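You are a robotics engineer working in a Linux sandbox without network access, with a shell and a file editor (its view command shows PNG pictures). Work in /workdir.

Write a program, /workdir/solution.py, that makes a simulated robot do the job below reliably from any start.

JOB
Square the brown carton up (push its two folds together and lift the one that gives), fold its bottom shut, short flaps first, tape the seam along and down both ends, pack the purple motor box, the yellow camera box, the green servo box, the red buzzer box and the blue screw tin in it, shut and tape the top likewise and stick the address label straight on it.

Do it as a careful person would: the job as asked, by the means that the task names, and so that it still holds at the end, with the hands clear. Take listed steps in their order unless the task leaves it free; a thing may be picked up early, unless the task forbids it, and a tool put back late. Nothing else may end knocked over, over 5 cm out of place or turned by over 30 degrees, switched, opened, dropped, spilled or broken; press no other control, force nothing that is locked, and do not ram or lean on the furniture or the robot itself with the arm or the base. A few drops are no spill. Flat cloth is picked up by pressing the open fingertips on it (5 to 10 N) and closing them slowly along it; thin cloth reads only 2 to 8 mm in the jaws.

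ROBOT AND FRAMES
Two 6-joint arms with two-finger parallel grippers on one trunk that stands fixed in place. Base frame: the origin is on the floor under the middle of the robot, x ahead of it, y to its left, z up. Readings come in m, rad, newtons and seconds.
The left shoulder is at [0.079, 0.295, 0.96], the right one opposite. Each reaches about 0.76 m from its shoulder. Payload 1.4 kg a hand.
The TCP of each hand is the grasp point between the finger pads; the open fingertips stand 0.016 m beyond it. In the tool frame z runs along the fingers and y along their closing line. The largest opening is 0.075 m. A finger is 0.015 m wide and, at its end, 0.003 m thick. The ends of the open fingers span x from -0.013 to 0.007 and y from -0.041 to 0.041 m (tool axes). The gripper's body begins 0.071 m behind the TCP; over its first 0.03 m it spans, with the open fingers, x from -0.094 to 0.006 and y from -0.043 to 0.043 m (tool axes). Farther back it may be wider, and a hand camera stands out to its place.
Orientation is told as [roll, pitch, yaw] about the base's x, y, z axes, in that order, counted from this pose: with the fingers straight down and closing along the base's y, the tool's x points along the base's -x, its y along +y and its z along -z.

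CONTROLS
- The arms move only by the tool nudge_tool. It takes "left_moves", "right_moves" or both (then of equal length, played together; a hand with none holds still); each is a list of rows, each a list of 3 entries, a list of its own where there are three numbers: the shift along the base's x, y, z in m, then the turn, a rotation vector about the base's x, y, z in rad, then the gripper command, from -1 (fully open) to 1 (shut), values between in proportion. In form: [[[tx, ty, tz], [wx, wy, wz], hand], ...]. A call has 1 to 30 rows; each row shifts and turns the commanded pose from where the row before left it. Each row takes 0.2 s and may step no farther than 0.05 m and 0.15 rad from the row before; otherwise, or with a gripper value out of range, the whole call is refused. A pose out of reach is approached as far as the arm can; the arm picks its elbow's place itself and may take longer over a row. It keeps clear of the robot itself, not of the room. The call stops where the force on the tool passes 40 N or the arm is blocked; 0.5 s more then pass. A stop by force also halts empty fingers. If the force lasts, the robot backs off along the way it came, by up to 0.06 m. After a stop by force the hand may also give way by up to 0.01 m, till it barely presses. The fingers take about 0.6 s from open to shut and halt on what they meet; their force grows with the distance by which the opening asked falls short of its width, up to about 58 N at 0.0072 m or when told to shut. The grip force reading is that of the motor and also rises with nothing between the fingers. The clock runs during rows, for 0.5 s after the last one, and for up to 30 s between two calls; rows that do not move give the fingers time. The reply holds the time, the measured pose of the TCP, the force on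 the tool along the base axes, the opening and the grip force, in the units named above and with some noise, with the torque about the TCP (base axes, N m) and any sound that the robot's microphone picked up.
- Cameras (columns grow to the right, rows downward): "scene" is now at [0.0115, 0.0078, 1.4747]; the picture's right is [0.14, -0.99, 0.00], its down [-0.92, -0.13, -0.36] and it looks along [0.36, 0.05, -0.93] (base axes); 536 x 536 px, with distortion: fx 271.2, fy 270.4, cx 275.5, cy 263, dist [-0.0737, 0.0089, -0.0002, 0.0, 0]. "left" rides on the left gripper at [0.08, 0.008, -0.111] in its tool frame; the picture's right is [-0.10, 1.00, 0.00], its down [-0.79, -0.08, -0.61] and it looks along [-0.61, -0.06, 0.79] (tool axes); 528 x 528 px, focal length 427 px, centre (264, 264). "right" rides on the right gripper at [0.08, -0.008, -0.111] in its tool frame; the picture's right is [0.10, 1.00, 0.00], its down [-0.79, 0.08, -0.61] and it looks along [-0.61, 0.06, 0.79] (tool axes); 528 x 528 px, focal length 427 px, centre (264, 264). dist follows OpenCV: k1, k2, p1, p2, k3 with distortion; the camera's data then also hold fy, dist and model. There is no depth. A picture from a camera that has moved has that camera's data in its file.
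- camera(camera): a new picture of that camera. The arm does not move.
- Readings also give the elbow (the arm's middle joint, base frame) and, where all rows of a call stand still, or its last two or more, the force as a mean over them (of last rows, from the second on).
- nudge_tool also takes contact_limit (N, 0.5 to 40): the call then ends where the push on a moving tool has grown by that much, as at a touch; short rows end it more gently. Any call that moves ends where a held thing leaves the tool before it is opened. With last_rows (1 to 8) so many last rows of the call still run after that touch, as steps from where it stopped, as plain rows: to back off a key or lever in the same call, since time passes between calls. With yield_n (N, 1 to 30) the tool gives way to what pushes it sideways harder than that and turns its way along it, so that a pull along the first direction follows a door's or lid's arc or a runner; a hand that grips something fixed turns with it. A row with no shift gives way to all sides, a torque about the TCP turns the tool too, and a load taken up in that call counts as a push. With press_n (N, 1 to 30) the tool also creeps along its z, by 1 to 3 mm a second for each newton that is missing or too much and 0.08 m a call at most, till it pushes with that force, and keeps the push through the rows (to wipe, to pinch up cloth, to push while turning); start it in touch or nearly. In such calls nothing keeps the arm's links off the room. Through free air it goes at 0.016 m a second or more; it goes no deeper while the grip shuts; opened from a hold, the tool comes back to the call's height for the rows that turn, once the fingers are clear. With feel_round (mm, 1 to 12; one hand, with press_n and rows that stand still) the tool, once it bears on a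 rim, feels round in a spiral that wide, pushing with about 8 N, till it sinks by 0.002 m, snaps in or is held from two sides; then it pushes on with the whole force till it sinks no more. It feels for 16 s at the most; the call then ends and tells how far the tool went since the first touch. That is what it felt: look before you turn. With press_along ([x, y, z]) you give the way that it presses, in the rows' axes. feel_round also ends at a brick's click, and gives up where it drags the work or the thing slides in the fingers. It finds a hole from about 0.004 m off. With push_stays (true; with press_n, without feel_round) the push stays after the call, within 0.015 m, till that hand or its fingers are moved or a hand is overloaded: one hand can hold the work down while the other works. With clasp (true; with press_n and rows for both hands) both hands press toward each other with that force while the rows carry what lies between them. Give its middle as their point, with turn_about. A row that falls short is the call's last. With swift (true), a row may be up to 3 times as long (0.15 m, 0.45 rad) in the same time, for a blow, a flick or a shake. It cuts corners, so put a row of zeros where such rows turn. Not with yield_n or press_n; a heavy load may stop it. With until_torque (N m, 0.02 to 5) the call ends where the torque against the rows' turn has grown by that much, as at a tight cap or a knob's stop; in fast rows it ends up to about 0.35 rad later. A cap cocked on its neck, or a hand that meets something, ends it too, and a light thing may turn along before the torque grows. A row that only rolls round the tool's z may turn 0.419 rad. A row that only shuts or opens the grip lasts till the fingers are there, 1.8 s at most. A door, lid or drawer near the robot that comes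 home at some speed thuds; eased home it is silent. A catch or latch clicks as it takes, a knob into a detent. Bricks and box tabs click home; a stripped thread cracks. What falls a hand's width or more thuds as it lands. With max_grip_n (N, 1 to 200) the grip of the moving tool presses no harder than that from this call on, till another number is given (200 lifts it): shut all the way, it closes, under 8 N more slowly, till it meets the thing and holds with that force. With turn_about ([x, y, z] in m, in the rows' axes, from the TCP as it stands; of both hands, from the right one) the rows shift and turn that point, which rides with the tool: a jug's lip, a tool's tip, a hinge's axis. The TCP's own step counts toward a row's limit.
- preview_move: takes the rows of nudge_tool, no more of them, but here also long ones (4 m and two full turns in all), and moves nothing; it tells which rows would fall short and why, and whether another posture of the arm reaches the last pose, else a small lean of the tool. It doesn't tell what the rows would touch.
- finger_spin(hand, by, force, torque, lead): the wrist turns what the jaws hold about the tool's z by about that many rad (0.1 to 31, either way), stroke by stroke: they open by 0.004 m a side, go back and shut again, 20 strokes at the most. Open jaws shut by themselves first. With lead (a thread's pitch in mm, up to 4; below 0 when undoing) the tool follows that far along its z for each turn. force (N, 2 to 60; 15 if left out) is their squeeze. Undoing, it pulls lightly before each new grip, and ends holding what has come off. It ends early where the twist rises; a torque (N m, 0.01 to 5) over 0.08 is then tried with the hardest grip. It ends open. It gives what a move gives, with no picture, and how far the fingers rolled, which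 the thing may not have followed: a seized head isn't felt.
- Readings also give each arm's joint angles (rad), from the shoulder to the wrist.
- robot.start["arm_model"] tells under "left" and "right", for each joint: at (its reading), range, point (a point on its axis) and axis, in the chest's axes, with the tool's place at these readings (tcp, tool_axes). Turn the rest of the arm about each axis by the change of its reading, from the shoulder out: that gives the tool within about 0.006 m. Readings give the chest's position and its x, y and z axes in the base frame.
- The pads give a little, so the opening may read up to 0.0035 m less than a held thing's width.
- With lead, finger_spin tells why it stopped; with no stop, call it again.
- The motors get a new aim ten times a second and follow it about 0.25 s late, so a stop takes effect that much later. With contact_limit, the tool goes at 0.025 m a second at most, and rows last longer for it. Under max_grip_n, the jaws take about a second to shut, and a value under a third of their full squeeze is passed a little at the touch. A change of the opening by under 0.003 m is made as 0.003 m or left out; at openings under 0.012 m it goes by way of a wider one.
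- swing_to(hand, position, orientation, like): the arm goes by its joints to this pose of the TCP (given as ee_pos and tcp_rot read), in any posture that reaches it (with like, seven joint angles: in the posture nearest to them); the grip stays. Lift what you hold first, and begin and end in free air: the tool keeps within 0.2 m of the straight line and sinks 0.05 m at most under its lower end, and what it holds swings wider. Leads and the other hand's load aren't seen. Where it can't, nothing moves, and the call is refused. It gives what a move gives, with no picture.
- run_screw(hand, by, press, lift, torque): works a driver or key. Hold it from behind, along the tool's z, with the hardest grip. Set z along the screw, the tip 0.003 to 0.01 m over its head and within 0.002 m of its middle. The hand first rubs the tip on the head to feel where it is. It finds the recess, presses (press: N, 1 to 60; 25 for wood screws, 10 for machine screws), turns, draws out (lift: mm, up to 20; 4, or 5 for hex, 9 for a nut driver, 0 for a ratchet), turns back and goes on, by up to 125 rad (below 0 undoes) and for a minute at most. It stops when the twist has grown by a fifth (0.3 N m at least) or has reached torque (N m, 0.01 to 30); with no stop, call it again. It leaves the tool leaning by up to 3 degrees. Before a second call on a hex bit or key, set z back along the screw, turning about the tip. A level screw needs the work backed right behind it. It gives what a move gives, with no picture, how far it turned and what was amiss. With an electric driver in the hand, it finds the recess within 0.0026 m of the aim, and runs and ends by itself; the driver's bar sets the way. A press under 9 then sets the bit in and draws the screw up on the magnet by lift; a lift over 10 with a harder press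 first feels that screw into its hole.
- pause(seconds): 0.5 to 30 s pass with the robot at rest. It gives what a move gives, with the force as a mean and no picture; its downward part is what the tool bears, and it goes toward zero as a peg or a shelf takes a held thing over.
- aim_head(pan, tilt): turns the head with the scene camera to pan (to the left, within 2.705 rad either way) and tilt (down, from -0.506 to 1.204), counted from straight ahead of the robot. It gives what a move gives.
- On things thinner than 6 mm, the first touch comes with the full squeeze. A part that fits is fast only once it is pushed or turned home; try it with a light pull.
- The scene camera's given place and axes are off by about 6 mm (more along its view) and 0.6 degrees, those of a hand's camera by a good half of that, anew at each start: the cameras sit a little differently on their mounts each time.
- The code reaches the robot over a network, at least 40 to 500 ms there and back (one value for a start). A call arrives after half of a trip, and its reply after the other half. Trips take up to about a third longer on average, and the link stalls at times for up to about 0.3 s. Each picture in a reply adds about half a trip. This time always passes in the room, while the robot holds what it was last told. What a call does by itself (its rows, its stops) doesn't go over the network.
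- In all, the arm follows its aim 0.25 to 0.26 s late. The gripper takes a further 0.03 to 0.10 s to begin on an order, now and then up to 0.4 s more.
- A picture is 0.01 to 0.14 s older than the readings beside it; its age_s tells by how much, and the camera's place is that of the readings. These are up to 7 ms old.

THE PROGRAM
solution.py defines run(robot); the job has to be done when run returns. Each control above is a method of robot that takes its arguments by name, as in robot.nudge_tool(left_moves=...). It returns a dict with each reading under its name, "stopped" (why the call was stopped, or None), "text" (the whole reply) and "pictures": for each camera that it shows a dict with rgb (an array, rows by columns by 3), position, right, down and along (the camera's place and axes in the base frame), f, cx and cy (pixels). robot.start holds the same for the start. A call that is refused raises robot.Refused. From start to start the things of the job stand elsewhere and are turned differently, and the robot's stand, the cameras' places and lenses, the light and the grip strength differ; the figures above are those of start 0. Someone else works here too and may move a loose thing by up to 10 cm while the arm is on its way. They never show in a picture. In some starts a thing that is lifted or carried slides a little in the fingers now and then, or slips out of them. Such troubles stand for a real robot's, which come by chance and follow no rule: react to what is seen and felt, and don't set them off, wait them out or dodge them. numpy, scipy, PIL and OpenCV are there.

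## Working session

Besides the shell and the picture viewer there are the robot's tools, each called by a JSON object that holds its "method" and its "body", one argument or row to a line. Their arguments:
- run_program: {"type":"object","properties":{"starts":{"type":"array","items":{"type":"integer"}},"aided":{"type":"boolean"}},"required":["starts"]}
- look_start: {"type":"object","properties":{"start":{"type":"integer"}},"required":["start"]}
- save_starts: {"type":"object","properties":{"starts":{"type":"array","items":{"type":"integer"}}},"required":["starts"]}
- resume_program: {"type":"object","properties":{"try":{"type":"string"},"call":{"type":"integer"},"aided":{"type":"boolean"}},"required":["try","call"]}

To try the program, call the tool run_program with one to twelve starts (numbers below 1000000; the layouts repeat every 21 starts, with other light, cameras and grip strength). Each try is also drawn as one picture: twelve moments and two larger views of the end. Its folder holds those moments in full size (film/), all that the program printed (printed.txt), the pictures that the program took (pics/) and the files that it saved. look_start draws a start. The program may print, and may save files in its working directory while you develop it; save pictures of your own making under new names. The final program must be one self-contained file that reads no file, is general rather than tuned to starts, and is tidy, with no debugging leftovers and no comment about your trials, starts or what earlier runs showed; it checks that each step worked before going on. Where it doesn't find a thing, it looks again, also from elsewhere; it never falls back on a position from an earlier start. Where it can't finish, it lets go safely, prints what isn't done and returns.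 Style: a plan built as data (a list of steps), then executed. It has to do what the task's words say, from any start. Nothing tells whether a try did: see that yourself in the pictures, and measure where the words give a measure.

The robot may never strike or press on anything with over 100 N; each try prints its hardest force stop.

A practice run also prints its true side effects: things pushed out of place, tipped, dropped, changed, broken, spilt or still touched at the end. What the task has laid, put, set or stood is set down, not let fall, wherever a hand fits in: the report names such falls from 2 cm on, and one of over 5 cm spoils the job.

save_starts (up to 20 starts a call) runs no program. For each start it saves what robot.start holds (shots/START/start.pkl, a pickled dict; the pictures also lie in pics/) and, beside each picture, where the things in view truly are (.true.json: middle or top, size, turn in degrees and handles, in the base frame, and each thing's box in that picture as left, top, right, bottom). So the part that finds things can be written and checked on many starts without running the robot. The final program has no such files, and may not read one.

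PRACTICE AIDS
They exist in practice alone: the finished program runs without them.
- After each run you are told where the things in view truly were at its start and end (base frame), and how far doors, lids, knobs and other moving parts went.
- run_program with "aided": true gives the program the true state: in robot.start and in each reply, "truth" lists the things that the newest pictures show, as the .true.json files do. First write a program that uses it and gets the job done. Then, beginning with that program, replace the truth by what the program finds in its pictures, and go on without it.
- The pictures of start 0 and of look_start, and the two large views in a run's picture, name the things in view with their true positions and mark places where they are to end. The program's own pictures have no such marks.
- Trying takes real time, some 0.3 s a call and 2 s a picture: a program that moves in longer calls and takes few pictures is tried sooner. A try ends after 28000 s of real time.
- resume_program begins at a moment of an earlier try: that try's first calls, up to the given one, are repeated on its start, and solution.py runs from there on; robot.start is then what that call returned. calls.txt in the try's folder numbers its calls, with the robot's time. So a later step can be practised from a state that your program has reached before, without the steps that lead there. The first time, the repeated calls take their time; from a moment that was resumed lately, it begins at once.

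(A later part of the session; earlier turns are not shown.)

```bash
cd /workdir && ls && ls src && wc -l src/*.py && cat src/a_geometry.py src/b_arms.py
```

```text
__pycache__
ba.py
cal0.py
collect.py
dv.py
kin0.py
last.sh
lay.py
lib.py
mods.py
mont.py
ov.py
pics
plan.py
pnp.py
prim.py
runs
see.py
shots
solution.py
src
start0
t1.py
t10.py
t11.py
t12.py
t13.py
t14.py
t15.py
t16.py
t17.py
t18.py
t19.py
t2.py
t20.py
t21.py
t22.py
t23.py
t24.py
t25.py
t26.py
t27.py
t3.py
t4.py
t5.py
t6.py
t7.py
t8.py
t9.py
v
a_geometry.py
b_arms.py
c_rig.py
d_pictures.py
e_things.py
  144 src/a_geometry.py
  218 src/b_arms.py
  140 src/c_rig.py
  231 src/d_pictures.py
  111 src/e_things.py
  844 total
"""Square up, tape, pack, shut and label a carton with two arms.

The program first calibrates arms and cameras against the things on the table, then works through PLAN (at the end
of the file). Things are found by fitting their outlines in the pictures, hand poses are picked by a search over
reach and clearance, and every step is checked before the next one begins.

Lengths are in m, angles of things in degrees, joint angles in rad. A pose is (position, rotation matrix); a
waypoint may carry the opening of the jaws as a third entry.
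"""
import itertools
from collections import namedtuple

import cv2
import numpy as np
from scipy.spatial.transform import Rotation

X, Y, Z = np.eye(3)
TABLE = 0.74
SIDE = {'left': 1, 'right': -1}
OTHER = {'left': 'right', 'right': 'left'}

Box = namedtuple('Box', 'centre axes half')


class Trouble(Exception):
    """A step did not work out."""


def require(condition, message):
    if not condition:
        raise Trouble(message)


# ---------------------------------------------------------------------------------------------------------------------
# Geometry (all functions take stacks of vectors and matrices as well)
# ---------------------------------------------------------------------------------------------------------------------

def vec(*parts):
    return np.array(parts, float)


def norm(v):
    return np.linalg.norm(v, axis=-1)


def unit(v):
    v = np.asarray(v, float)
    return v / norm(v)[..., None]


def level(v, z=0.0):
    """The same place at another height."""
    return v * vec(1, 1, 0) + Z * z


def sin(degrees):
    return np.sin(np.radians(degrees))


def cos(degrees):
    return np.cos(np.radians(degrees))


def tan(degrees):
    return np.tan(np.radians(degrees))


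def wrap(degrees, period=360):
    return (degrees + period / 2) % period - period / 2


def times(amounts, direction):
    return np.asarray(amounts, float)[..., None] * direction


def heading(degrees):
    return times(cos(degrees), X) + times(sin(degrees), Y)


def bearing(v):
    return np.degrees(np.arctan2(v[..., 1], v[..., 0]))


def spin(rotvec):
    rotvec = np.asarray(rotvec, float)
    return Rotation.from_rotvec(rotvec.reshape(-1, 3)).as_matrix().reshape(rotvec.shape + (3,))


def unspin(R):
    return Rotation.from_matrix(R).as_rotvec()


def about(axis, degrees):
    return spin(times(np.radians(degrees), axis))


def axial(index, radians):
    """Rotation about the x, y or z axis."""
    i, j = (index + 1) % 3, (index + 2) % 3
    R = np.zeros(np.shape(radians) + (3, 3))
    R[..., index, index] = 1
    R[..., i, i] = R[..., j, j] = np.cos(radians)
    R[..., j, i] = np.sin(radians)
    R[..., i, j] = -R[..., j, i]
    return R


def yawed(degrees):
    return axial(2, np.radians(degrees))


def apply(R, v):
    return (R @ np.asarray(v, float)[..., None])[..., 0]


def tool(z, x):
    """Tool axes with the fingers along z and the camera side towards x."""
    z, x = np.broadcast_arrays(unit(z), x)
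    x = unit(x - times((x * z).sum(-1), z))
    return np.stack([x, np.cross(z, x), z], -1)


def at(point, R, spot):
    """The pose that brings a spot of the tool to a point."""
    return point - apply(R, spot), R


def shifted(pose, shift):
    return (pose[0] + shift,) + tuple(pose[1:])


def grid(*ranges):
    """All combinations of the ranges, as one array for each."""
    return np.array(list(itertools.product(*ranges)), float).T


def box_gaps(centres, radii, boxes):
    """Least distance of a set of balls (..., balls, 3) from each box."""
    gaps = []
    for centre, axes, half in boxes:
        d = np.abs((centres - centre) @ axes) - half
        gaps.append((norm(np.maximum(d, 0)) + np.minimum(d.max(-1), 0) - radii).min(-1))
    return np.stack(gaps, -1)


# ---------------------------------------------------------------------------------------------------------------------
# The arms: kinematics with their errors, a ball model for clearances, and routes
# ---------------------------------------------------------------------------------------------------------------------

DOWN = np.diag([-1.0, 1.0, -1.0])
FLANGE = np.array([[0, 0, 1.0], [0, 1, 0], [-1, 0, 0]])
JOINT_LOW = vec(-2.583, -1.536, 0.035, -1.536, 0.035, -2.059)
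JOINT_HIGH = vec(3.019, 2.059, 3.054, 1.536, 3.107, 2.059)
JOINT_LEVER = vec(0.45, 0.4, 0.35, 0.25, 0.2, 0.12)
JOINT_GIVE = 1 / vec(400, 700, 340, 11, 11.5, 12)       # rad per N m that a joint trails its command
JOINT_SAG = vec(0, 0.75, 0.4, 8, 9, 0) / 1000           # rad per N m that the readings do not show
JOINT_PLAY = vec(0, 0, 0, 3, 3.8, 0) / 1000
UPPER_ARM, FOREARM, FOREARM_BEND = 0.264, np.hypot(0.245, 0.06), np.arctan2(0.06, 0.245)
LINK_WEIGHTS = 9.81 * vec(1.2, 0.9, 0.4, 0.4, 0.7)
OPEN = 0.075
TIP = vec(-0.003, 0, 0.016)                             # middle of the shut fingers' end


def hand_balls(opening):
    """Rows of (x, y, z, radius) in the tool frame."""
    balls = []
    profile = ((0.012, -0.009, 0.003), (0, -0.018, 0.005), (-0.015, -0.032, 0.007), (-0.03, -0.046, 0.008),
               (-0.045, -0.062, 0.009), (-0.062, -0.083, 0.011))
    for side, (z, back, r) in itertools.product((-1, 1), profile):
        for x in np.linspace(back, 0.006 - r, 2 + int(-back / 0.025)):
            balls.append((x, side * (opening / 2 + 0.9 * r), z, r + 0.001))
    balls += [(x, y, -0.086, 0.016) for x in (-0.079, -0.044, -0.009) for y in (-0.028, 0, 0.028)]
    balls += [(-0.044, 0, z, 0.031) for z in (-0.12, -0.15, -0.18)]
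    balls += [(x, 0, -0.128, 0.007) for x in (0, 0.02, 0.04, 0.06)] + [(0.088, 0, -0.122, 0.021)]
    return np.array(balls)


class Arm:
    """One arm. Its errors are: shift and turn of its foot, joint offsets, extra sag, and its camera's mount."""

    ERROR_SPREAD = np.r_[[6] * 3, [10] * 3, [40] * 6, 1e-3, 1, 1, 3, 4, 3, [3] * 3, [5] * 3] / 1000

    def __init__(self, name):
        self.name, self.side = name, SIDE[name]
        self.home = vec(0.06, 0.3 * self.side, 0.96)
        self.payload = (0.0, np.zeros(3))               # weight in N and its place in the tool frame
        self.set_errors(np.zeros(24))

    def set_errors(self, errors):
        self.errors = errors
        self.foot, self.stand = self.home + errors[:3], spin(errors[3:6])
        self.offsets, self.sag, self.mount = errors[6:12], JOINT_SAG + errors[12:18], errors[18:]

    def joints(self, p, R):
        """Joint angles for a pose; NaN where it is out of reach."""
        p, R = (p - self.foot) @ self.stand, self.stand.T @ R
        wrist = p - 0.1663 * R[..., 2] - 0.044 * R[..., 0]
        azimuth = np.arctan2(wrist[..., 1], wrist[..., 0])
        M = axial(2, -azimuth) @ R @ FLANGE.T
        pitch, roll = np.arctan2(-M[..., 2, 0], M[..., 0, 0]), np.arctan2(-M[..., 1, 2], M[..., 1, 1])
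        yaw = np.arcsin(np.clip(M[..., 1, 0], -1, 1))
        r = norm(wrist[..., :2]) - 0.02 - 0.074 * np.cos(pitch)
        z = wrist[..., 2] + 0.074 * np.sin(pitch)
        c = (r * r + z * z - UPPER_ARM ** 2 - FOREARM ** 2) / (2 * UPPER_ARM * FOREARM)
        bend = np.arccos(np.where(np.abs(c) <= 1, c, np.nan))
        lift = np.arctan2(r, z) - np.arctan2(FOREARM * np.sin(bend), UPPER_ARM + FOREARM * np.cos(bend))
        elbow = bend + FOREARM_BEND
        return np.stack([-self.side * azimuth, lift, elbow, pitch - lift - elbow + np.pi / 2,
                         np.pi / 2 + self.side * yaw, -self.side * roll], -1)

    def chain(self, q):
        """A point on each joint axis, the axes, and the tool's pose."""
        s = self.side
        R1 = self.stand @ axial(2, -s * q[..., 0])
        R2 = R1 @ axial(1, q[..., 1])
        R3 = R2 @ axial(1, q[..., 2] - np.pi / 2)
        R4 = R3 @ axial(1, q[..., 3])
        R6 = R4 @ axial(2, s * (q[..., 4] - np.pi / 2)) @ axial(0, -s * q[..., 5])
        shoulder = self.foot + 0.02 * R1[..., 0]
        elbow = shoulder + UPPER_ARM * R2[..., 2]
        wrist = elbow + R3 @ vec(0.245, 0, 0.06)
        knuckle = wrist + 0.074 * R4[..., 0]
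        points = np.stack([0 * shoulder + self.foot, shoulder, elbow, wrist, knuckle, knuckle], -2)
        axes = np.stack([-s * R1[..., 2], R1[..., 1], R1[..., 1], R1[..., 1], s * R4[..., 2], -s * R6[..., 0]], -2)
        return points, axes, knuckle + R6 @ vec(0.1663, 0, -0.044), R6 @ FLANGE

    def pose(self, q):
        return self.chain(q)[2:]

    @staticmethod
    def margin(q):
        """How far (rad) a posture is from the nearest joint limit or from the stretched elbow."""
        room = np.minimum(np.minimum(q - JOINT_LOW, JOINT_HIGH - q).min(-1), q[..., 2] - FOREARM_BEND - 0.2)
        return np.nan_to_num(room, nan=-9.0)

    def reach(self, pose):
        return self.margin(self.joints(*pose[:2]))

    def torques(self, q, spot, force):
        """Joint torques from a force on a spot of the tool."""
        points, axes, p, R = self.chain(q)
        return (np.cross(p + R @ spot - points, force) * axes).sum(-1)

    def slack(self, q):
        """True joint angles minus their readings."""
        points, axes, p, R = self.chain(q)
        places = np.array([points[1:3].mean(0), points[2:4].mean(0), points[3], points[4],
                           p + R @ vec(-0.044, 0, -0.12), p + R @ self.payload[1]])
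        weights = times(np.r_[LINK_WEIGHTS, self.payload[0]], -Z)
        moments = np.cross(places - points[:, None], weights)
        load = (np.einsum('jlk,jk->jl', moments, axes) * np.triu(np.ones((6, 6)), -1)).sum(1)
        return self.offsets + self.sag * load + JOINT_PLAY * np.tanh(load / 0.05)

    def carried(self, pose, q, change):
        """Where a pose that rides with the tool goes when the joints change."""
        (p0, R0), (p1, R1) = self.pose(q), self.pose(q + change)
        D = R1 @ R0.T
        return p1 + D @ (pose[0] - p0), D @ pose[1]

    def true_pose(self, reading, q, noise=0.0):
        placed = self.foot + self.stand @ (reading[0] - self.home), self.stand @ reading[1]
        return self.carried(placed, q, self.slack(q) + noise)

    def reading_for(self, pose, q):
        p, R = self.carried(pose, q, -self.slack(q))
        return self.home + (p - self.foot) @ self.stand, self.stand.T @ R

    def pressing(self, pose, force, spot=TIP):
        """The command under which the tool rests at a pose while the world pushes a spot of it with a force."""
        q = self.joints(*pose[:2])
        require(np.isfinite(q).all(), 'a pose is out of reach')
        return self.pose(q - JOINT_GIVE * self.torques(q, spot, force)) + tuple(pose[2:])

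    def balls(self, q, hand):
        """Centres and radii of balls that cover the arm and the given balls of the hand."""
        points, axes, p, R = self.chain(q)
        shoulder, elbow, wrist, knuckle = (points[..., i, :] for i in range(1, 5))
        crook = elbow + 0.052 * (wrist - elbow) + 0.212 * np.cross(wrist - elbow, axes[..., 2, :])
        arm = [shoulder + (elbow - shoulder) * u for u in (0.4, 0.7, 1)]
        arm += [crook + (wrist - crook) * u for u in np.linspace(0, 1, 5)]
        arm += [knuckle, knuckle + 0.055 * self.side * axes[..., 4, :]]
        centres = np.concatenate([np.stack(arm, -2), p[..., None, :] + hand[:, :3] @ np.swapaxes(R, -1, -2)], -2)
        return centres, np.r_[[0.042] * 3, [0.036] * 7, hand[:, 3]]

    def hide_in(self, picture, q, opening):
        """Marks the part of a picture that the arm covers."""
        hand = hand_balls(opening)
        centres, radii = self.balls(q, hand)
        x, y, z = np.pad(hand[:, :3], ((10, 0), (0, 0)), constant_values=np.nan).T
        parts = [(z > -0.07) & (y > 0), (z > -0.07) & (y < 0), (z < -0.05) & (z > -0.1)]
        if picture.name != self.name:
            parts += [slice(0, 3), slice(2, 4), slice(3, 8), slice(7, 10), (z < -0.07) & (x < 0),
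                      (z < -0.1) & (x >= 0), np.r_[8, 9, np.flatnonzero(z < -0.14)]]
        for part in parts:
            picture.hide(centres[part], radii[part] + (0.003 if picture.name == self.name else 0.007))

    def gaps(self, q, hand, boxes, other=None):
        """Clearance from each box and, last, from the balls of the other arm."""
        centres, radii = self.balls(q, hand)
        gaps = box_gaps(centres, radii, boxes)
        if other is None:
            return gaps
        squares = (centres ** 2).sum(-1)[..., None] + (other[0] ** 2).sum(-1) - 2 * centres @ other[0].T
        apart = (np.sqrt(np.maximum(squares, 0)) - radii[:, None] - other[1]).min((-1, -2)) - 0.015
        return np.concatenate([gaps, apart[..., None]], -1)

    def route(self, start, goal, hand, boxes, other):
        """Postures that lead from start to goal past all obstacles (two random trees, then short cuts)."""
        need = np.minimum(0.03, self.gaps(np.array([start, goal]), hand, boxes, other).min(0) - 0.004)
        rng = np.random.default_rng(0)

        def free(a, b):
            between = np.linspace(a, b, 2 + int(norm((a - b) * JOINT_LEVER) / 0.012))
            return (self.gaps(between, hand, boxes, other) >= need).all()

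        def grow(tree, target, stride):
            branch = tree[np.argmin(norm((np.array([b[-1] for b in tree]) - target) * JOINT_LEVER))]
            way = target - branch[-1]
            end = branch[-1] + way * min(1, stride / max(norm(way * JOINT_LEVER), 1e-9))
            if free(branch[-1], end):
                tree.append(branch + [end])
                return True
            return False

        low = np.maximum(JOINT_LOW + 0.08, np.minimum(start, goal) - 0.7)
        high = np.minimum(JOINT_HIGH - 0.04, np.maximum(start, goal) + 0.7)
        low[2] = max(low[2], FOREARM_BEND + 0.25)
        if free(start, goal):
            return [start, goal]
        trees = [[start]], [[goal]]
        for i in range(4000):
            one, two = trees[i % 2], trees[1 - i % 2]
            if grow(one, rng.uniform(low, high), rng.choice([0.02, 0.05, 0.12])) and grow(two, one[-1][-1], 9):
                break
        else:
            raise Trouble(f'the {self.name} arm has no free way')
        path = trees[0][-1] + trees[1][-1][-2::-1]
        for _ in range(80):
            i, j = sorted(rng.integers(0, len(path) - 1, 2))
            a, b = (path[k] + (path[k + 1] - path[k]) * rng.random() for k in (i, j))
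            if i < j and free(a, b):
                path = path[:i + 1] + [a, b] + path[j + 1:]
        i = 0
        while i < len(path) - 2:
            if free(path[i], path[i + 2]):
                del path[i + 1]
            else:
                i += 1
        return path

    def poses_along(self, path, step):
        """Tool poses along a path of postures, close enough to follow it."""
        poses = []
        for a, b in zip(path, path[1:]):
            for count in itertools.count(2):
                p, R = self.pose(np.linspace(a, b, count))
                turns = unspin(R[1:] @ np.swapaxes(R[:-1], 1, 2))
                if norm(np.diff(p, axis=0)).max() <= step and norm(turns).max() <= 0.11:
                    break
            poses += list(zip(p[1:], R[1:]))
        return poses
```

```bash
cd /workdir && cat src/c_rig.py src/d_pictures.py
```

```text
# ---------------------------------------------------------------------------------------------------------------------
# The robot: moves and pictures in the calibrated frame
# ---------------------------------------------------------------------------------------------------------------------

class Rig:
    """Sends moves to the robot and keeps track of what each hand was last told."""

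    def __init__(self, robot):
        self.robot, self.reply, self.sounds = robot, dict(robot.start), []
        self.arms = {hand: Arm(hand) for hand in SIDE}
        self.head_mount = np.zeros(6)
        self.width = {hand: self.opening(hand) for hand in SIDE}
        self.aim, self.order = {}, {}
        for hand in SIDE:
            self.take_over(hand)

    def call(self, control, **arguments):
        reply = getattr(self.robot, control)(**arguments)
        self.reply.update(reply)
        self.sounds += [str(value) for key, value in reply.items() if 'heard' in key]
        return reply

    def opening(self, hand):
        return self.reply[hand + '_opening']

    def read_joints(self, hand):
        return np.delete(self.reply[hand + '_joint angles'], 2)

    def read_pose(self, hand):
        turn = Rotation.from_euler('xyz', self.reply[hand + '_tcp_rot']).as_matrix()
        return np.array(self.reply[hand + '_ee_pos']), turn @ DOWN

    def joints(self, hand):
        return self.read_joints(hand) + self.arms[hand].slack(self.read_joints(hand))

    def pose(self, hand):
        return self.arms[hand].true_pose(self.read_pose(hand), self.read_joints(hand))

    def place_of(self, hand, spot=TIP):
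        p, R = self.pose(hand)
        return p + R @ spot

    def take_over(self, hand):
        """After a stop the command is where the hand stands."""
        self.aim[hand], self.order[hand] = self.pose(hand), self.read_pose(hand)

    def renew_aim(self, hand):
        """After a change to the arm's model the same order means another aim."""
        self.aim[hand] = self.arms[hand].true_pose(self.order[hand], self.read_joints(hand))

    def picture(self, name):
        data = self.call('camera', camera=name)['pictures'][name]
        picture = self.placed(Picture(name, data, None if name == 'scene' else self.read_joints(name)))
        for hand, arm in self.arms.items():
            arm.hide_in(picture, self.joints(hand), self.opening(hand))
        return picture

    def placed(self, picture, noise=0.0):
        """Gives a picture the true place of its camera."""
        (p, R), mount = picture.reading, self.head_mount
        if picture.name != 'scene':
            arm = self.arms[picture.name]
            (p, R), mount = arm.true_pose((p, R), picture.joints, noise), arm.mount
        picture.p, picture.R = p + R @ mount[:3], R @ spin(mount[3:])
        return picture

    def track(self, ways, step, turn):
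        """Cuts the hands' lists of waypoints into equally many short steps."""
        now = {hand: self.aim[hand] + (self.width[hand],) for hand in ways}
        track = {hand: [] for hand in ways}
        for i in range(max(map(len, ways.values()))):
            legs = {}
            for hand, way in ways.items():
                goal, (p, R, width) = way[min(i, len(way) - 1)], now[hand]
                require(np.isfinite(goal[0]).all(), 'a pose is out of reach')
                legs[hand] = goal[0] - p, unspin(goal[1] @ R.T), goal[2] if len(goal) > 2 else width
            count = int(max(max(norm(d) / step, norm(w) / turn) for d, w, _ in legs.values()) - 1e-6) + 1
            for hand, (d, w, width) in legs.items():
                for _ in range(count):
                    now[hand] = now[hand][0] + d / count, spin(w / count) @ now[hand][1], width
                    track[hand].append(now[hand])
        return track

    def move(self, ways, step=0.035, turn=0.12, hold=0, **options):
        """Moves one or both hands along straight lines through waypoints. Returns why it stopped short, if it did."""
        track = self.track({hand: way if isinstance(way, list) else [way] for hand, way in ways.items()}, step, turn)
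        rows, orders = {hand: [] for hand in ways}, {hand: [] for hand in ways}
        for hand, arm in ((hand, self.arms[hand]) for hand in ways):
            track[hand] += track[hand][-1:] * hold
            last, order = self.aim[hand], self.order[hand]
            for goal in track[hand]:
                new = order
                if norm(goal[0] - last[0]) + np.abs(goal[1] - last[1]).max() > 1e-7:
                    q = arm.joints(*goal[:2])
                    new = arm.reading_for(goal, q if np.isfinite(q).all() else self.joints(hand))
                rows[hand].append([(new[0] - order[0]).tolist(), unspin(new[1] @ order[1].T).round(9).tolist(),
                                   float(np.clip(1 - 2 * goal[2] / OPEN, -1, 1))])
                orders[hand].append(new)
                last, order = goal, new
        count = len(next(iter(rows.values())))
        for first in range(0, count, 30):
            end = min(first + 30, count)
            reply = self.call('nudge_tool', **{hand + '_moves': rows[hand][first:end] for hand in ways}, **options)
            short = any('out of reach' in key for key in reply)
            for hand in ways:
                self.aim[hand], self.width[hand] = track[hand][end - 1][:2], track[hand][end - 1][2]
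                self.order[hand] = orders[hand][end - 1]
                if reply['stopped'] or short:
                    self.take_over(hand)
            if reply['stopped'] or short:
                return reply['stopped'] or 'out of reach'
        return None

    def nudge(self, hand, shift, **options):
        return self.move({hand: shifted(self.aim[hand], shift)}, **options)

    def jaws(self, hand, width, **options):
        self.move({hand: self.aim[hand] + (width,)}, hold=3, **options)
        return self.opening(hand)


class Servo:
    """Moves hands in short calls and learns from each by how much the soft joints leave them behind."""

    def __init__(self, rig, limit=0.025):
        self.rig, self.limit = rig, limit
        self.lead = {hand: np.zeros(3) for hand in SIDE}
        self.miss = {hand: np.zeros(3) for hand in SIDE}

    def go(self, goals, step=0.008, **options):
        stopped = self.rig.move({hand: shifted(goal, self.lead[hand]) for hand, goal in goals.items()}, step, **options)
        for hand, goal in goals.items():
            self.miss[hand] = self.rig.pose(hand)[0] - goal[0]
            self.lead[hand] = np.clip(self.lead[hand] - 0.8 * self.miss[hand], -self.limit, self.limit)
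        return stopped

    def worst(self):
        return max(norm(miss) for miss in self.miss.values())


# ---------------------------------------------------------------------------------------------------------------------
# Pictures, and fitting the outlines of solids to them
# ---------------------------------------------------------------------------------------------------------------------

# Middle and half width of the hue (degrees), least and most saturation, least and most brightness.
COLOURS = {
    'purple': (278, 28, 0.25, 1.1, 0.06, 9),
    'yellow': (52, 11, 0.52, 1.1, 0.15, 9),
    'green': (135, 28, 0.36, 1.1, 0.08, 9),
    'red': (1, 12, 0.48, 1.1, 0.12, 9),
    'blue': (217, 22, 0.40, 1.1, 0.08, 9),
    'card': (31, 11, 0.30, 0.72, 0.18, 9),
    'tape': (31, 11, 0.60, 1.1, 0.12, 9),
    'white': (0, 360, -1, 0.25, 0.72, 9),
    'dark': (0, 360, -1, 0.33, -1, 0.40),
    'table': (120, 45, 0.11, 0.42, 0.15, 9),
}

Solid = namedtuple('Solid', 'colour corners')           # a prism; corners are two rings, (2, sides, 3)
Fit = namedtuple('Fit', 'values match seen')            # match: 0 to 1; seen: the share of the outline in view


def ramp(value, edge, width):
    return np.clip((value - edge) / width + 0.5, 0, 1)


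class Picture:
    def __init__(self, name, data, joints):
        self.name, self.joints, self.rgb = name, joints, data['rgb']
        axes = Rotation.from_matrix(np.array([data['right'], data['down'], data['along']], float).T).as_matrix()
        self.reading = self.p, self.R = np.array(data['position'], float), axes
        self.focus, self.middle = vec(data['f'], data.get('fy', data['f'])), vec(data['cx'], data['cy'])
        self.bulge = np.array(data.get('dist', [0, 0]), float)[:2]
        self.image = cv2.GaussianBlur(self.rgb.astype(np.float32), (0, 0), 0.6)
        self.image /= np.percentile(self.image.max(2), 97)
        self.hsv = cv2.cvtColor(self.image, cv2.COLOR_RGB2HSV)
        self.clear = np.ones(self.rgb.shape[:2], np.float32)
        self.maps = {}

    def project(self, points):
        seen = (points - self.p) @ self.R
        x = np.clip(seen[..., :2] / np.maximum(seen[..., 2:], 0.01), -2, 2)
        r2 = (x * x).sum(-1, keepdims=True)
        return x * (1 + self.bulge[0] * r2 + self.bulge[1] * r2 * r2) * self.focus + self.middle

    def rays(self, pixels):
        x = bent = (pixels - self.middle) / self.focus
        for _ in range(8):
            r2 = (x * x).sum(-1, keepdims=True)
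            x = bent / (1 + self.bulge[0] * r2 + self.bulge[1] * r2 * r2)
        return x @ self.R[:, :2].T + self.R[:, 2]

    def on_level(self, pixels, z):
        rays = self.rays(pixels)
        return self.p + rays * (z - self.p[2]) / np.minimum(rays[..., 2:], -0.01)

    def likeness(self, colour):
        """How well each pixel matches a colour, 0 to 1."""
        if colour not in self.maps:
            hue, width, pale, vivid, dim, bright = COLOURS[colour]
            h, s, v = np.moveaxis(self.hsv, 2, 0)
            self.maps[colour] = (ramp(-np.abs(wrap(h - hue)), -width, 6) * ramp(s, pale, 0.08) * ramp(-s, -vivid, 0.08)
                                 * ramp(v, dim, 0.08) * ramp(-v, -bright, 0.1)).astype(np.float32)
        return self.maps[colour]

    def hide(self, centres, radii):
        """Marks what lies behind the hull of some balls as unseen."""
        front = (centres - self.p) @ self.R[:, 2] > radii + 0.012
        if front.any():
            rim = heading(np.arange(0, 360, 30)) @ self.R.T
            pixels = self.project(centres[front, None] + radii[front, None, None] * rim).reshape(-1, 2)
            cv2.fillConvexPoly(self.clear, cv2.convexHull(pixels.round().astype(np.int32)), 0)


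def sample(image, pixels):
    pixels = np.atleast_2d(pixels).astype(np.float32)
    shape = pixels.shape[:-1]
    pixels = pixels.reshape(len(pixels), -1, 2)
    return cv2.remap(image, pixels[..., 0], pixels[..., 1], cv2.INTER_LINEAR).reshape(shape + image.shape[2:])


def block(colour, box):
    signs = np.array([[(x, y, z) for x, y in ((-1, -1), (1, -1), (1, 1), (-1, 1))] for z in (-1, 1)])
    return Solid(colour, box.centre + (signs * box.half) @ box.axes.T)


def drum(colour, centre, axes, radius, height):
    ring = heading(np.arange(0, 360, 12)) * radius * 1.003
    return Solid(colour, centre + np.array([ring - Z * height / 2, ring + Z * height / 2]) @ axes.T)


def faces(corners):
    """Outward normals and a point of each face: the sides, then the two ends."""
    low, high = corners
    normals = np.cross(np.roll(low, -1, 0) - low, high - low)
    up = np.cross(low[1] - low[0], low[2] - low[1])
    normals, points = unit(np.vstack([normals, -up, up])), np.vstack([low, low[0], high[0]])
    return normals * np.sign(((points - corners.mean((0, 1))) * normals).sum(1))[:, None], points


def entry(corners, eye, rays):
    """Where along each ray it enters a solid; infinite where it misses."""
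    normals, points = faces(corners)
    slope = rays @ normals.T + 1e-12
    t = ((points - eye) * normals).sum(1) / slope
    enter, leave = np.where(slope < 0, t, 0).max(1), np.where(slope > 0, t, np.inf).min(1)
    return np.where(enter < leave, enter, np.inf)


class Outline:
    """Points along the edges that bound the coloured solids in one picture. Solids of no colour only hide others."""

    def __init__(self, solids, picture):
        rows, first = [], 0
        for index, (colour, corners) in enumerate(solids):
            k, (normals, points) = corners.shape[1], faces(corners)
            front, pixels = ((picture.p - points) * normals).sum(1) > 0, picture.project(corners.reshape(-1, 3))
            for i in range(k if colour else 0):
                j = (i + 1) % k
                for a, b, face in ((i, j, k), (k + i, k + j, k + 1), (j, k + j, j)):
                    if front[i] != front[face]:
                        count = norm(pixels[a] - pixels[b]) / (3 if picture.name == 'scene' else 7)
                        count = min(int(count + 0.4 + 0.3 * (i % 3)), 80)
                        rows += [(index, first + a, first + b, (n + 0.5) / count) for n in range(count)]
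            first += 2 * k
        rows = np.array(rows).reshape(-1, 4)
        owner, self.a, self.b = rows[:, :3].T.astype(int)
        self.u = rows[:, 3:]
        points = self.points(solids)
        pixels = picture.project(points)
        normals = unit(picture.project(self.points(solids, 0.01)) - pixels + 1e-9)[:, ::-1] * (1, -1)
        middles = picture.project(np.array([solid.corners.mean((0, 1)) for solid in solids]))
        normals *= np.sign(((pixels - middles[owner]) * normals).sum(1))[:, None]
        rays, beside = points - picture.p, picture.rays(pixels + 2 * normals)
        colours = np.array([solid.colour or '' for solid in solids])[owner]
        bare, shown, outer = (np.ones(len(rows), bool) for _ in range(3))
        for index, (colour, corners) in enumerate(solids):
            free = (owner == index) | (entry(corners, picture.p, rays) > 1 - 0.001 / norm(rays))
            bare, shown = bare & (free | (not colour)), shown & free
            outer &= (colours != colour) | np.isinf(entry(corners, picture.p, beside))
        if len(rows):
            shown &= (rays @ picture.R[:, 2] > 0.04) & (sample(picture.clear, pixels - 3 * normals) > 0.9)
            shown &= sample(picture.clear, pixels + 3 * normals) > 0.9
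        self.seen = shown.sum() / max(bare.sum(), 1)
        self.a, self.b, self.u = self.a[shown], self.b[shown], self.u[shown]
        self.pixels, self.normals, self.colours, self.outer = pixels[shown], normals[shown], colours[shown], outer[shown]

    def points(self, solids, ahead=0.0):
        corners = np.concatenate([solid.corners.reshape(-1, 3) for solid in solids])
        return corners[self.a] + (corners[self.b] - corners[self.a]) * (self.u + ahead)

    def offsets(self, solids, picture):
        """How far (px) each point has moved outwards since the outline was drawn."""
        return ((picture.project(self.points(solids)) - self.pixels) * self.normals).sum(1)

    def evidence(self, picture, reach):
        """For each point and each half pixel across the outline: the contrast, and how much it looks like its edge."""
        across = np.arange(-2 * reach - 4, 2 * reach + 5) / 2
        pixels = self.pixels[:, None] + across[:, None] * self.normals[:, None]
        if not len(pixels):
            return np.zeros((2, 0, len(across) - 8))
        along = self.normals[:, None, ::-1] * (1, -1) * (0.7 if picture.name == 'scene' else 1.5)
        shade = sum(sample(picture.image, pixels + k * along) for k in (-1, 0, 1)) / 3
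        contrast = norm(shade[:, 6:-2] - shade[:, 2:-6])
        like = np.zeros(pixels.shape[:2])
        for colour in set(self.colours):
            like[self.colours == colour] = sample(picture.likeness(colour), pixels[self.colours == colour])
        inside, outside = like[:, :-8], like[:, 8:]
        crest = np.minimum(contrast / (cv2.dilate(contrast, np.ones((1, 7))) + 1e-6), 1) ** 4
        fitting = np.where(self.outer[:, None], inside * (1 - 0.6 * outside), 0.6 * np.minimum(inside + outside, 1))
        return np.array([contrast, contrast ** 2 / (contrast ** 2 + 0.07 ** 2) * crest * fitting])


def linearise(stage, values, spread):
    """The outlines at some values, and how their points move (px) with each value, in units of its spread."""
    solids, pictures = stage(values)
    outlines = [Outline(solids, picture) for picture in pictures]
    columns = []
    for change in np.diag(spread * 0.01):
        solids, pictures = stage(values + change)
        columns.append(np.concatenate([o.offsets(solids, p) for o, p in zip(outlines, pictures)]) / 0.01)
    return outlines, stage(values)[1], np.array(columns).T


def best_shift(slopes, scores, prior, width):
    """Searches the change of the values that lays the most points on edges, by a shrinking cloud of guesses."""
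    rng, size, reach = np.random.default_rng(1), slopes.shape[1], scores.shape[1] // 2
    mean, cloud = np.zeros(size), np.eye(size) * width ** 2
    for _ in range(14):
        blur = np.clip(0.7 * np.sqrt(np.median(((slopes @ cloud) * slopes).sum(1))), 1, 16)
        soft = np.tanh(cv2.GaussianBlur(scores, (int(3 * blur) * 2 + 1, 1), blur) * blur ** 0.7)
        guesses = rng.multivariate_normal(mean, cloud, 150 * size)
        where = np.clip((2 * guesses @ slopes.T).round().astype(int) + reach, 0, 2 * reach)
        merit = 0.6 * soft[np.arange(len(slopes)), where].sum(1) - ((guesses - prior) ** 2).sum(1) / 2
        elite = guesses[np.argsort(-merit)[:12 * size]]
        mean, cloud = elite.mean(0), 0.75 * np.atleast_2d(np.cov(elite.T)) + 0.25 * cloud
    return mean


def fit(stage, expected, spread, searches=(1, 0.4), polishes=(2, 1.2), start=None):
    """Finds the values for which stage(values), a pair of solids and pictures, shows the best matching outlines."""
    expected, spread = np.array(expected, float), np.array(spread, float)
    values = expected if start is None else start
    for width in searches:
        outlines, pictures, slopes = linearise(stage, values, spread)
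        if len(slopes) < 8:
            return Fit(values, 0.0, 0.0)
        reach = int(np.clip(2.5 * width * np.percentile(norm(slopes), 90), 4, 70))
        scores = np.vstack([o.evidence(p, reach)[1] for o, p in zip(outlines, pictures)])
        some = slice(None, None, 1 + len(slopes) // 900)
        values = values + spread * best_shift(slopes[some], scores[some], (expected - values) / spread, width)
    for scale in polishes:
        outlines, pictures, slopes = linearise(stage, values, spread)
        if len(slopes) < 8:
            return Fit(values, 0.0, 0.0)
        reach = int(2 * scale + 1)
        contrast, scores = np.concatenate([o.evidence(p, reach) for o, p in zip(outlines, pictures)], 1)
        across, rows = np.arange(-2 * reach, 2 * reach + 1) / 2, np.arange(len(slopes))
        peak = (scores / (1 + (across / (2 * scale)) ** 2))[:, 1:-1].argmax(1) + 1
        left, top, right = (contrast[rows, peak + k] for k in (-1, 0, 1))
        found = across[peak] + np.clip((right - left) / np.maximum(2 * top - left - right, 1e-6), -2, 2) / 4
        outer, change = np.concatenate([o.outer for o in outlines]), np.zeros(len(values))
        for _ in range(6):
            near = scores[rows, peak] / (1 + ((found - slopes @ change) / (0.6 * scale)) ** 2)
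            weighted = slopes.T * near * np.where(outer, 1.0, 0.5)
            change = np.linalg.solve(weighted @ slopes + np.eye(len(values)),
                                     weighted @ found + (expected - values) / spread)
        values = values + spread * change
    return Fit(values, near[outer].sum() / max(outer.sum(), 8), max(o.seen for o in outlines))
```

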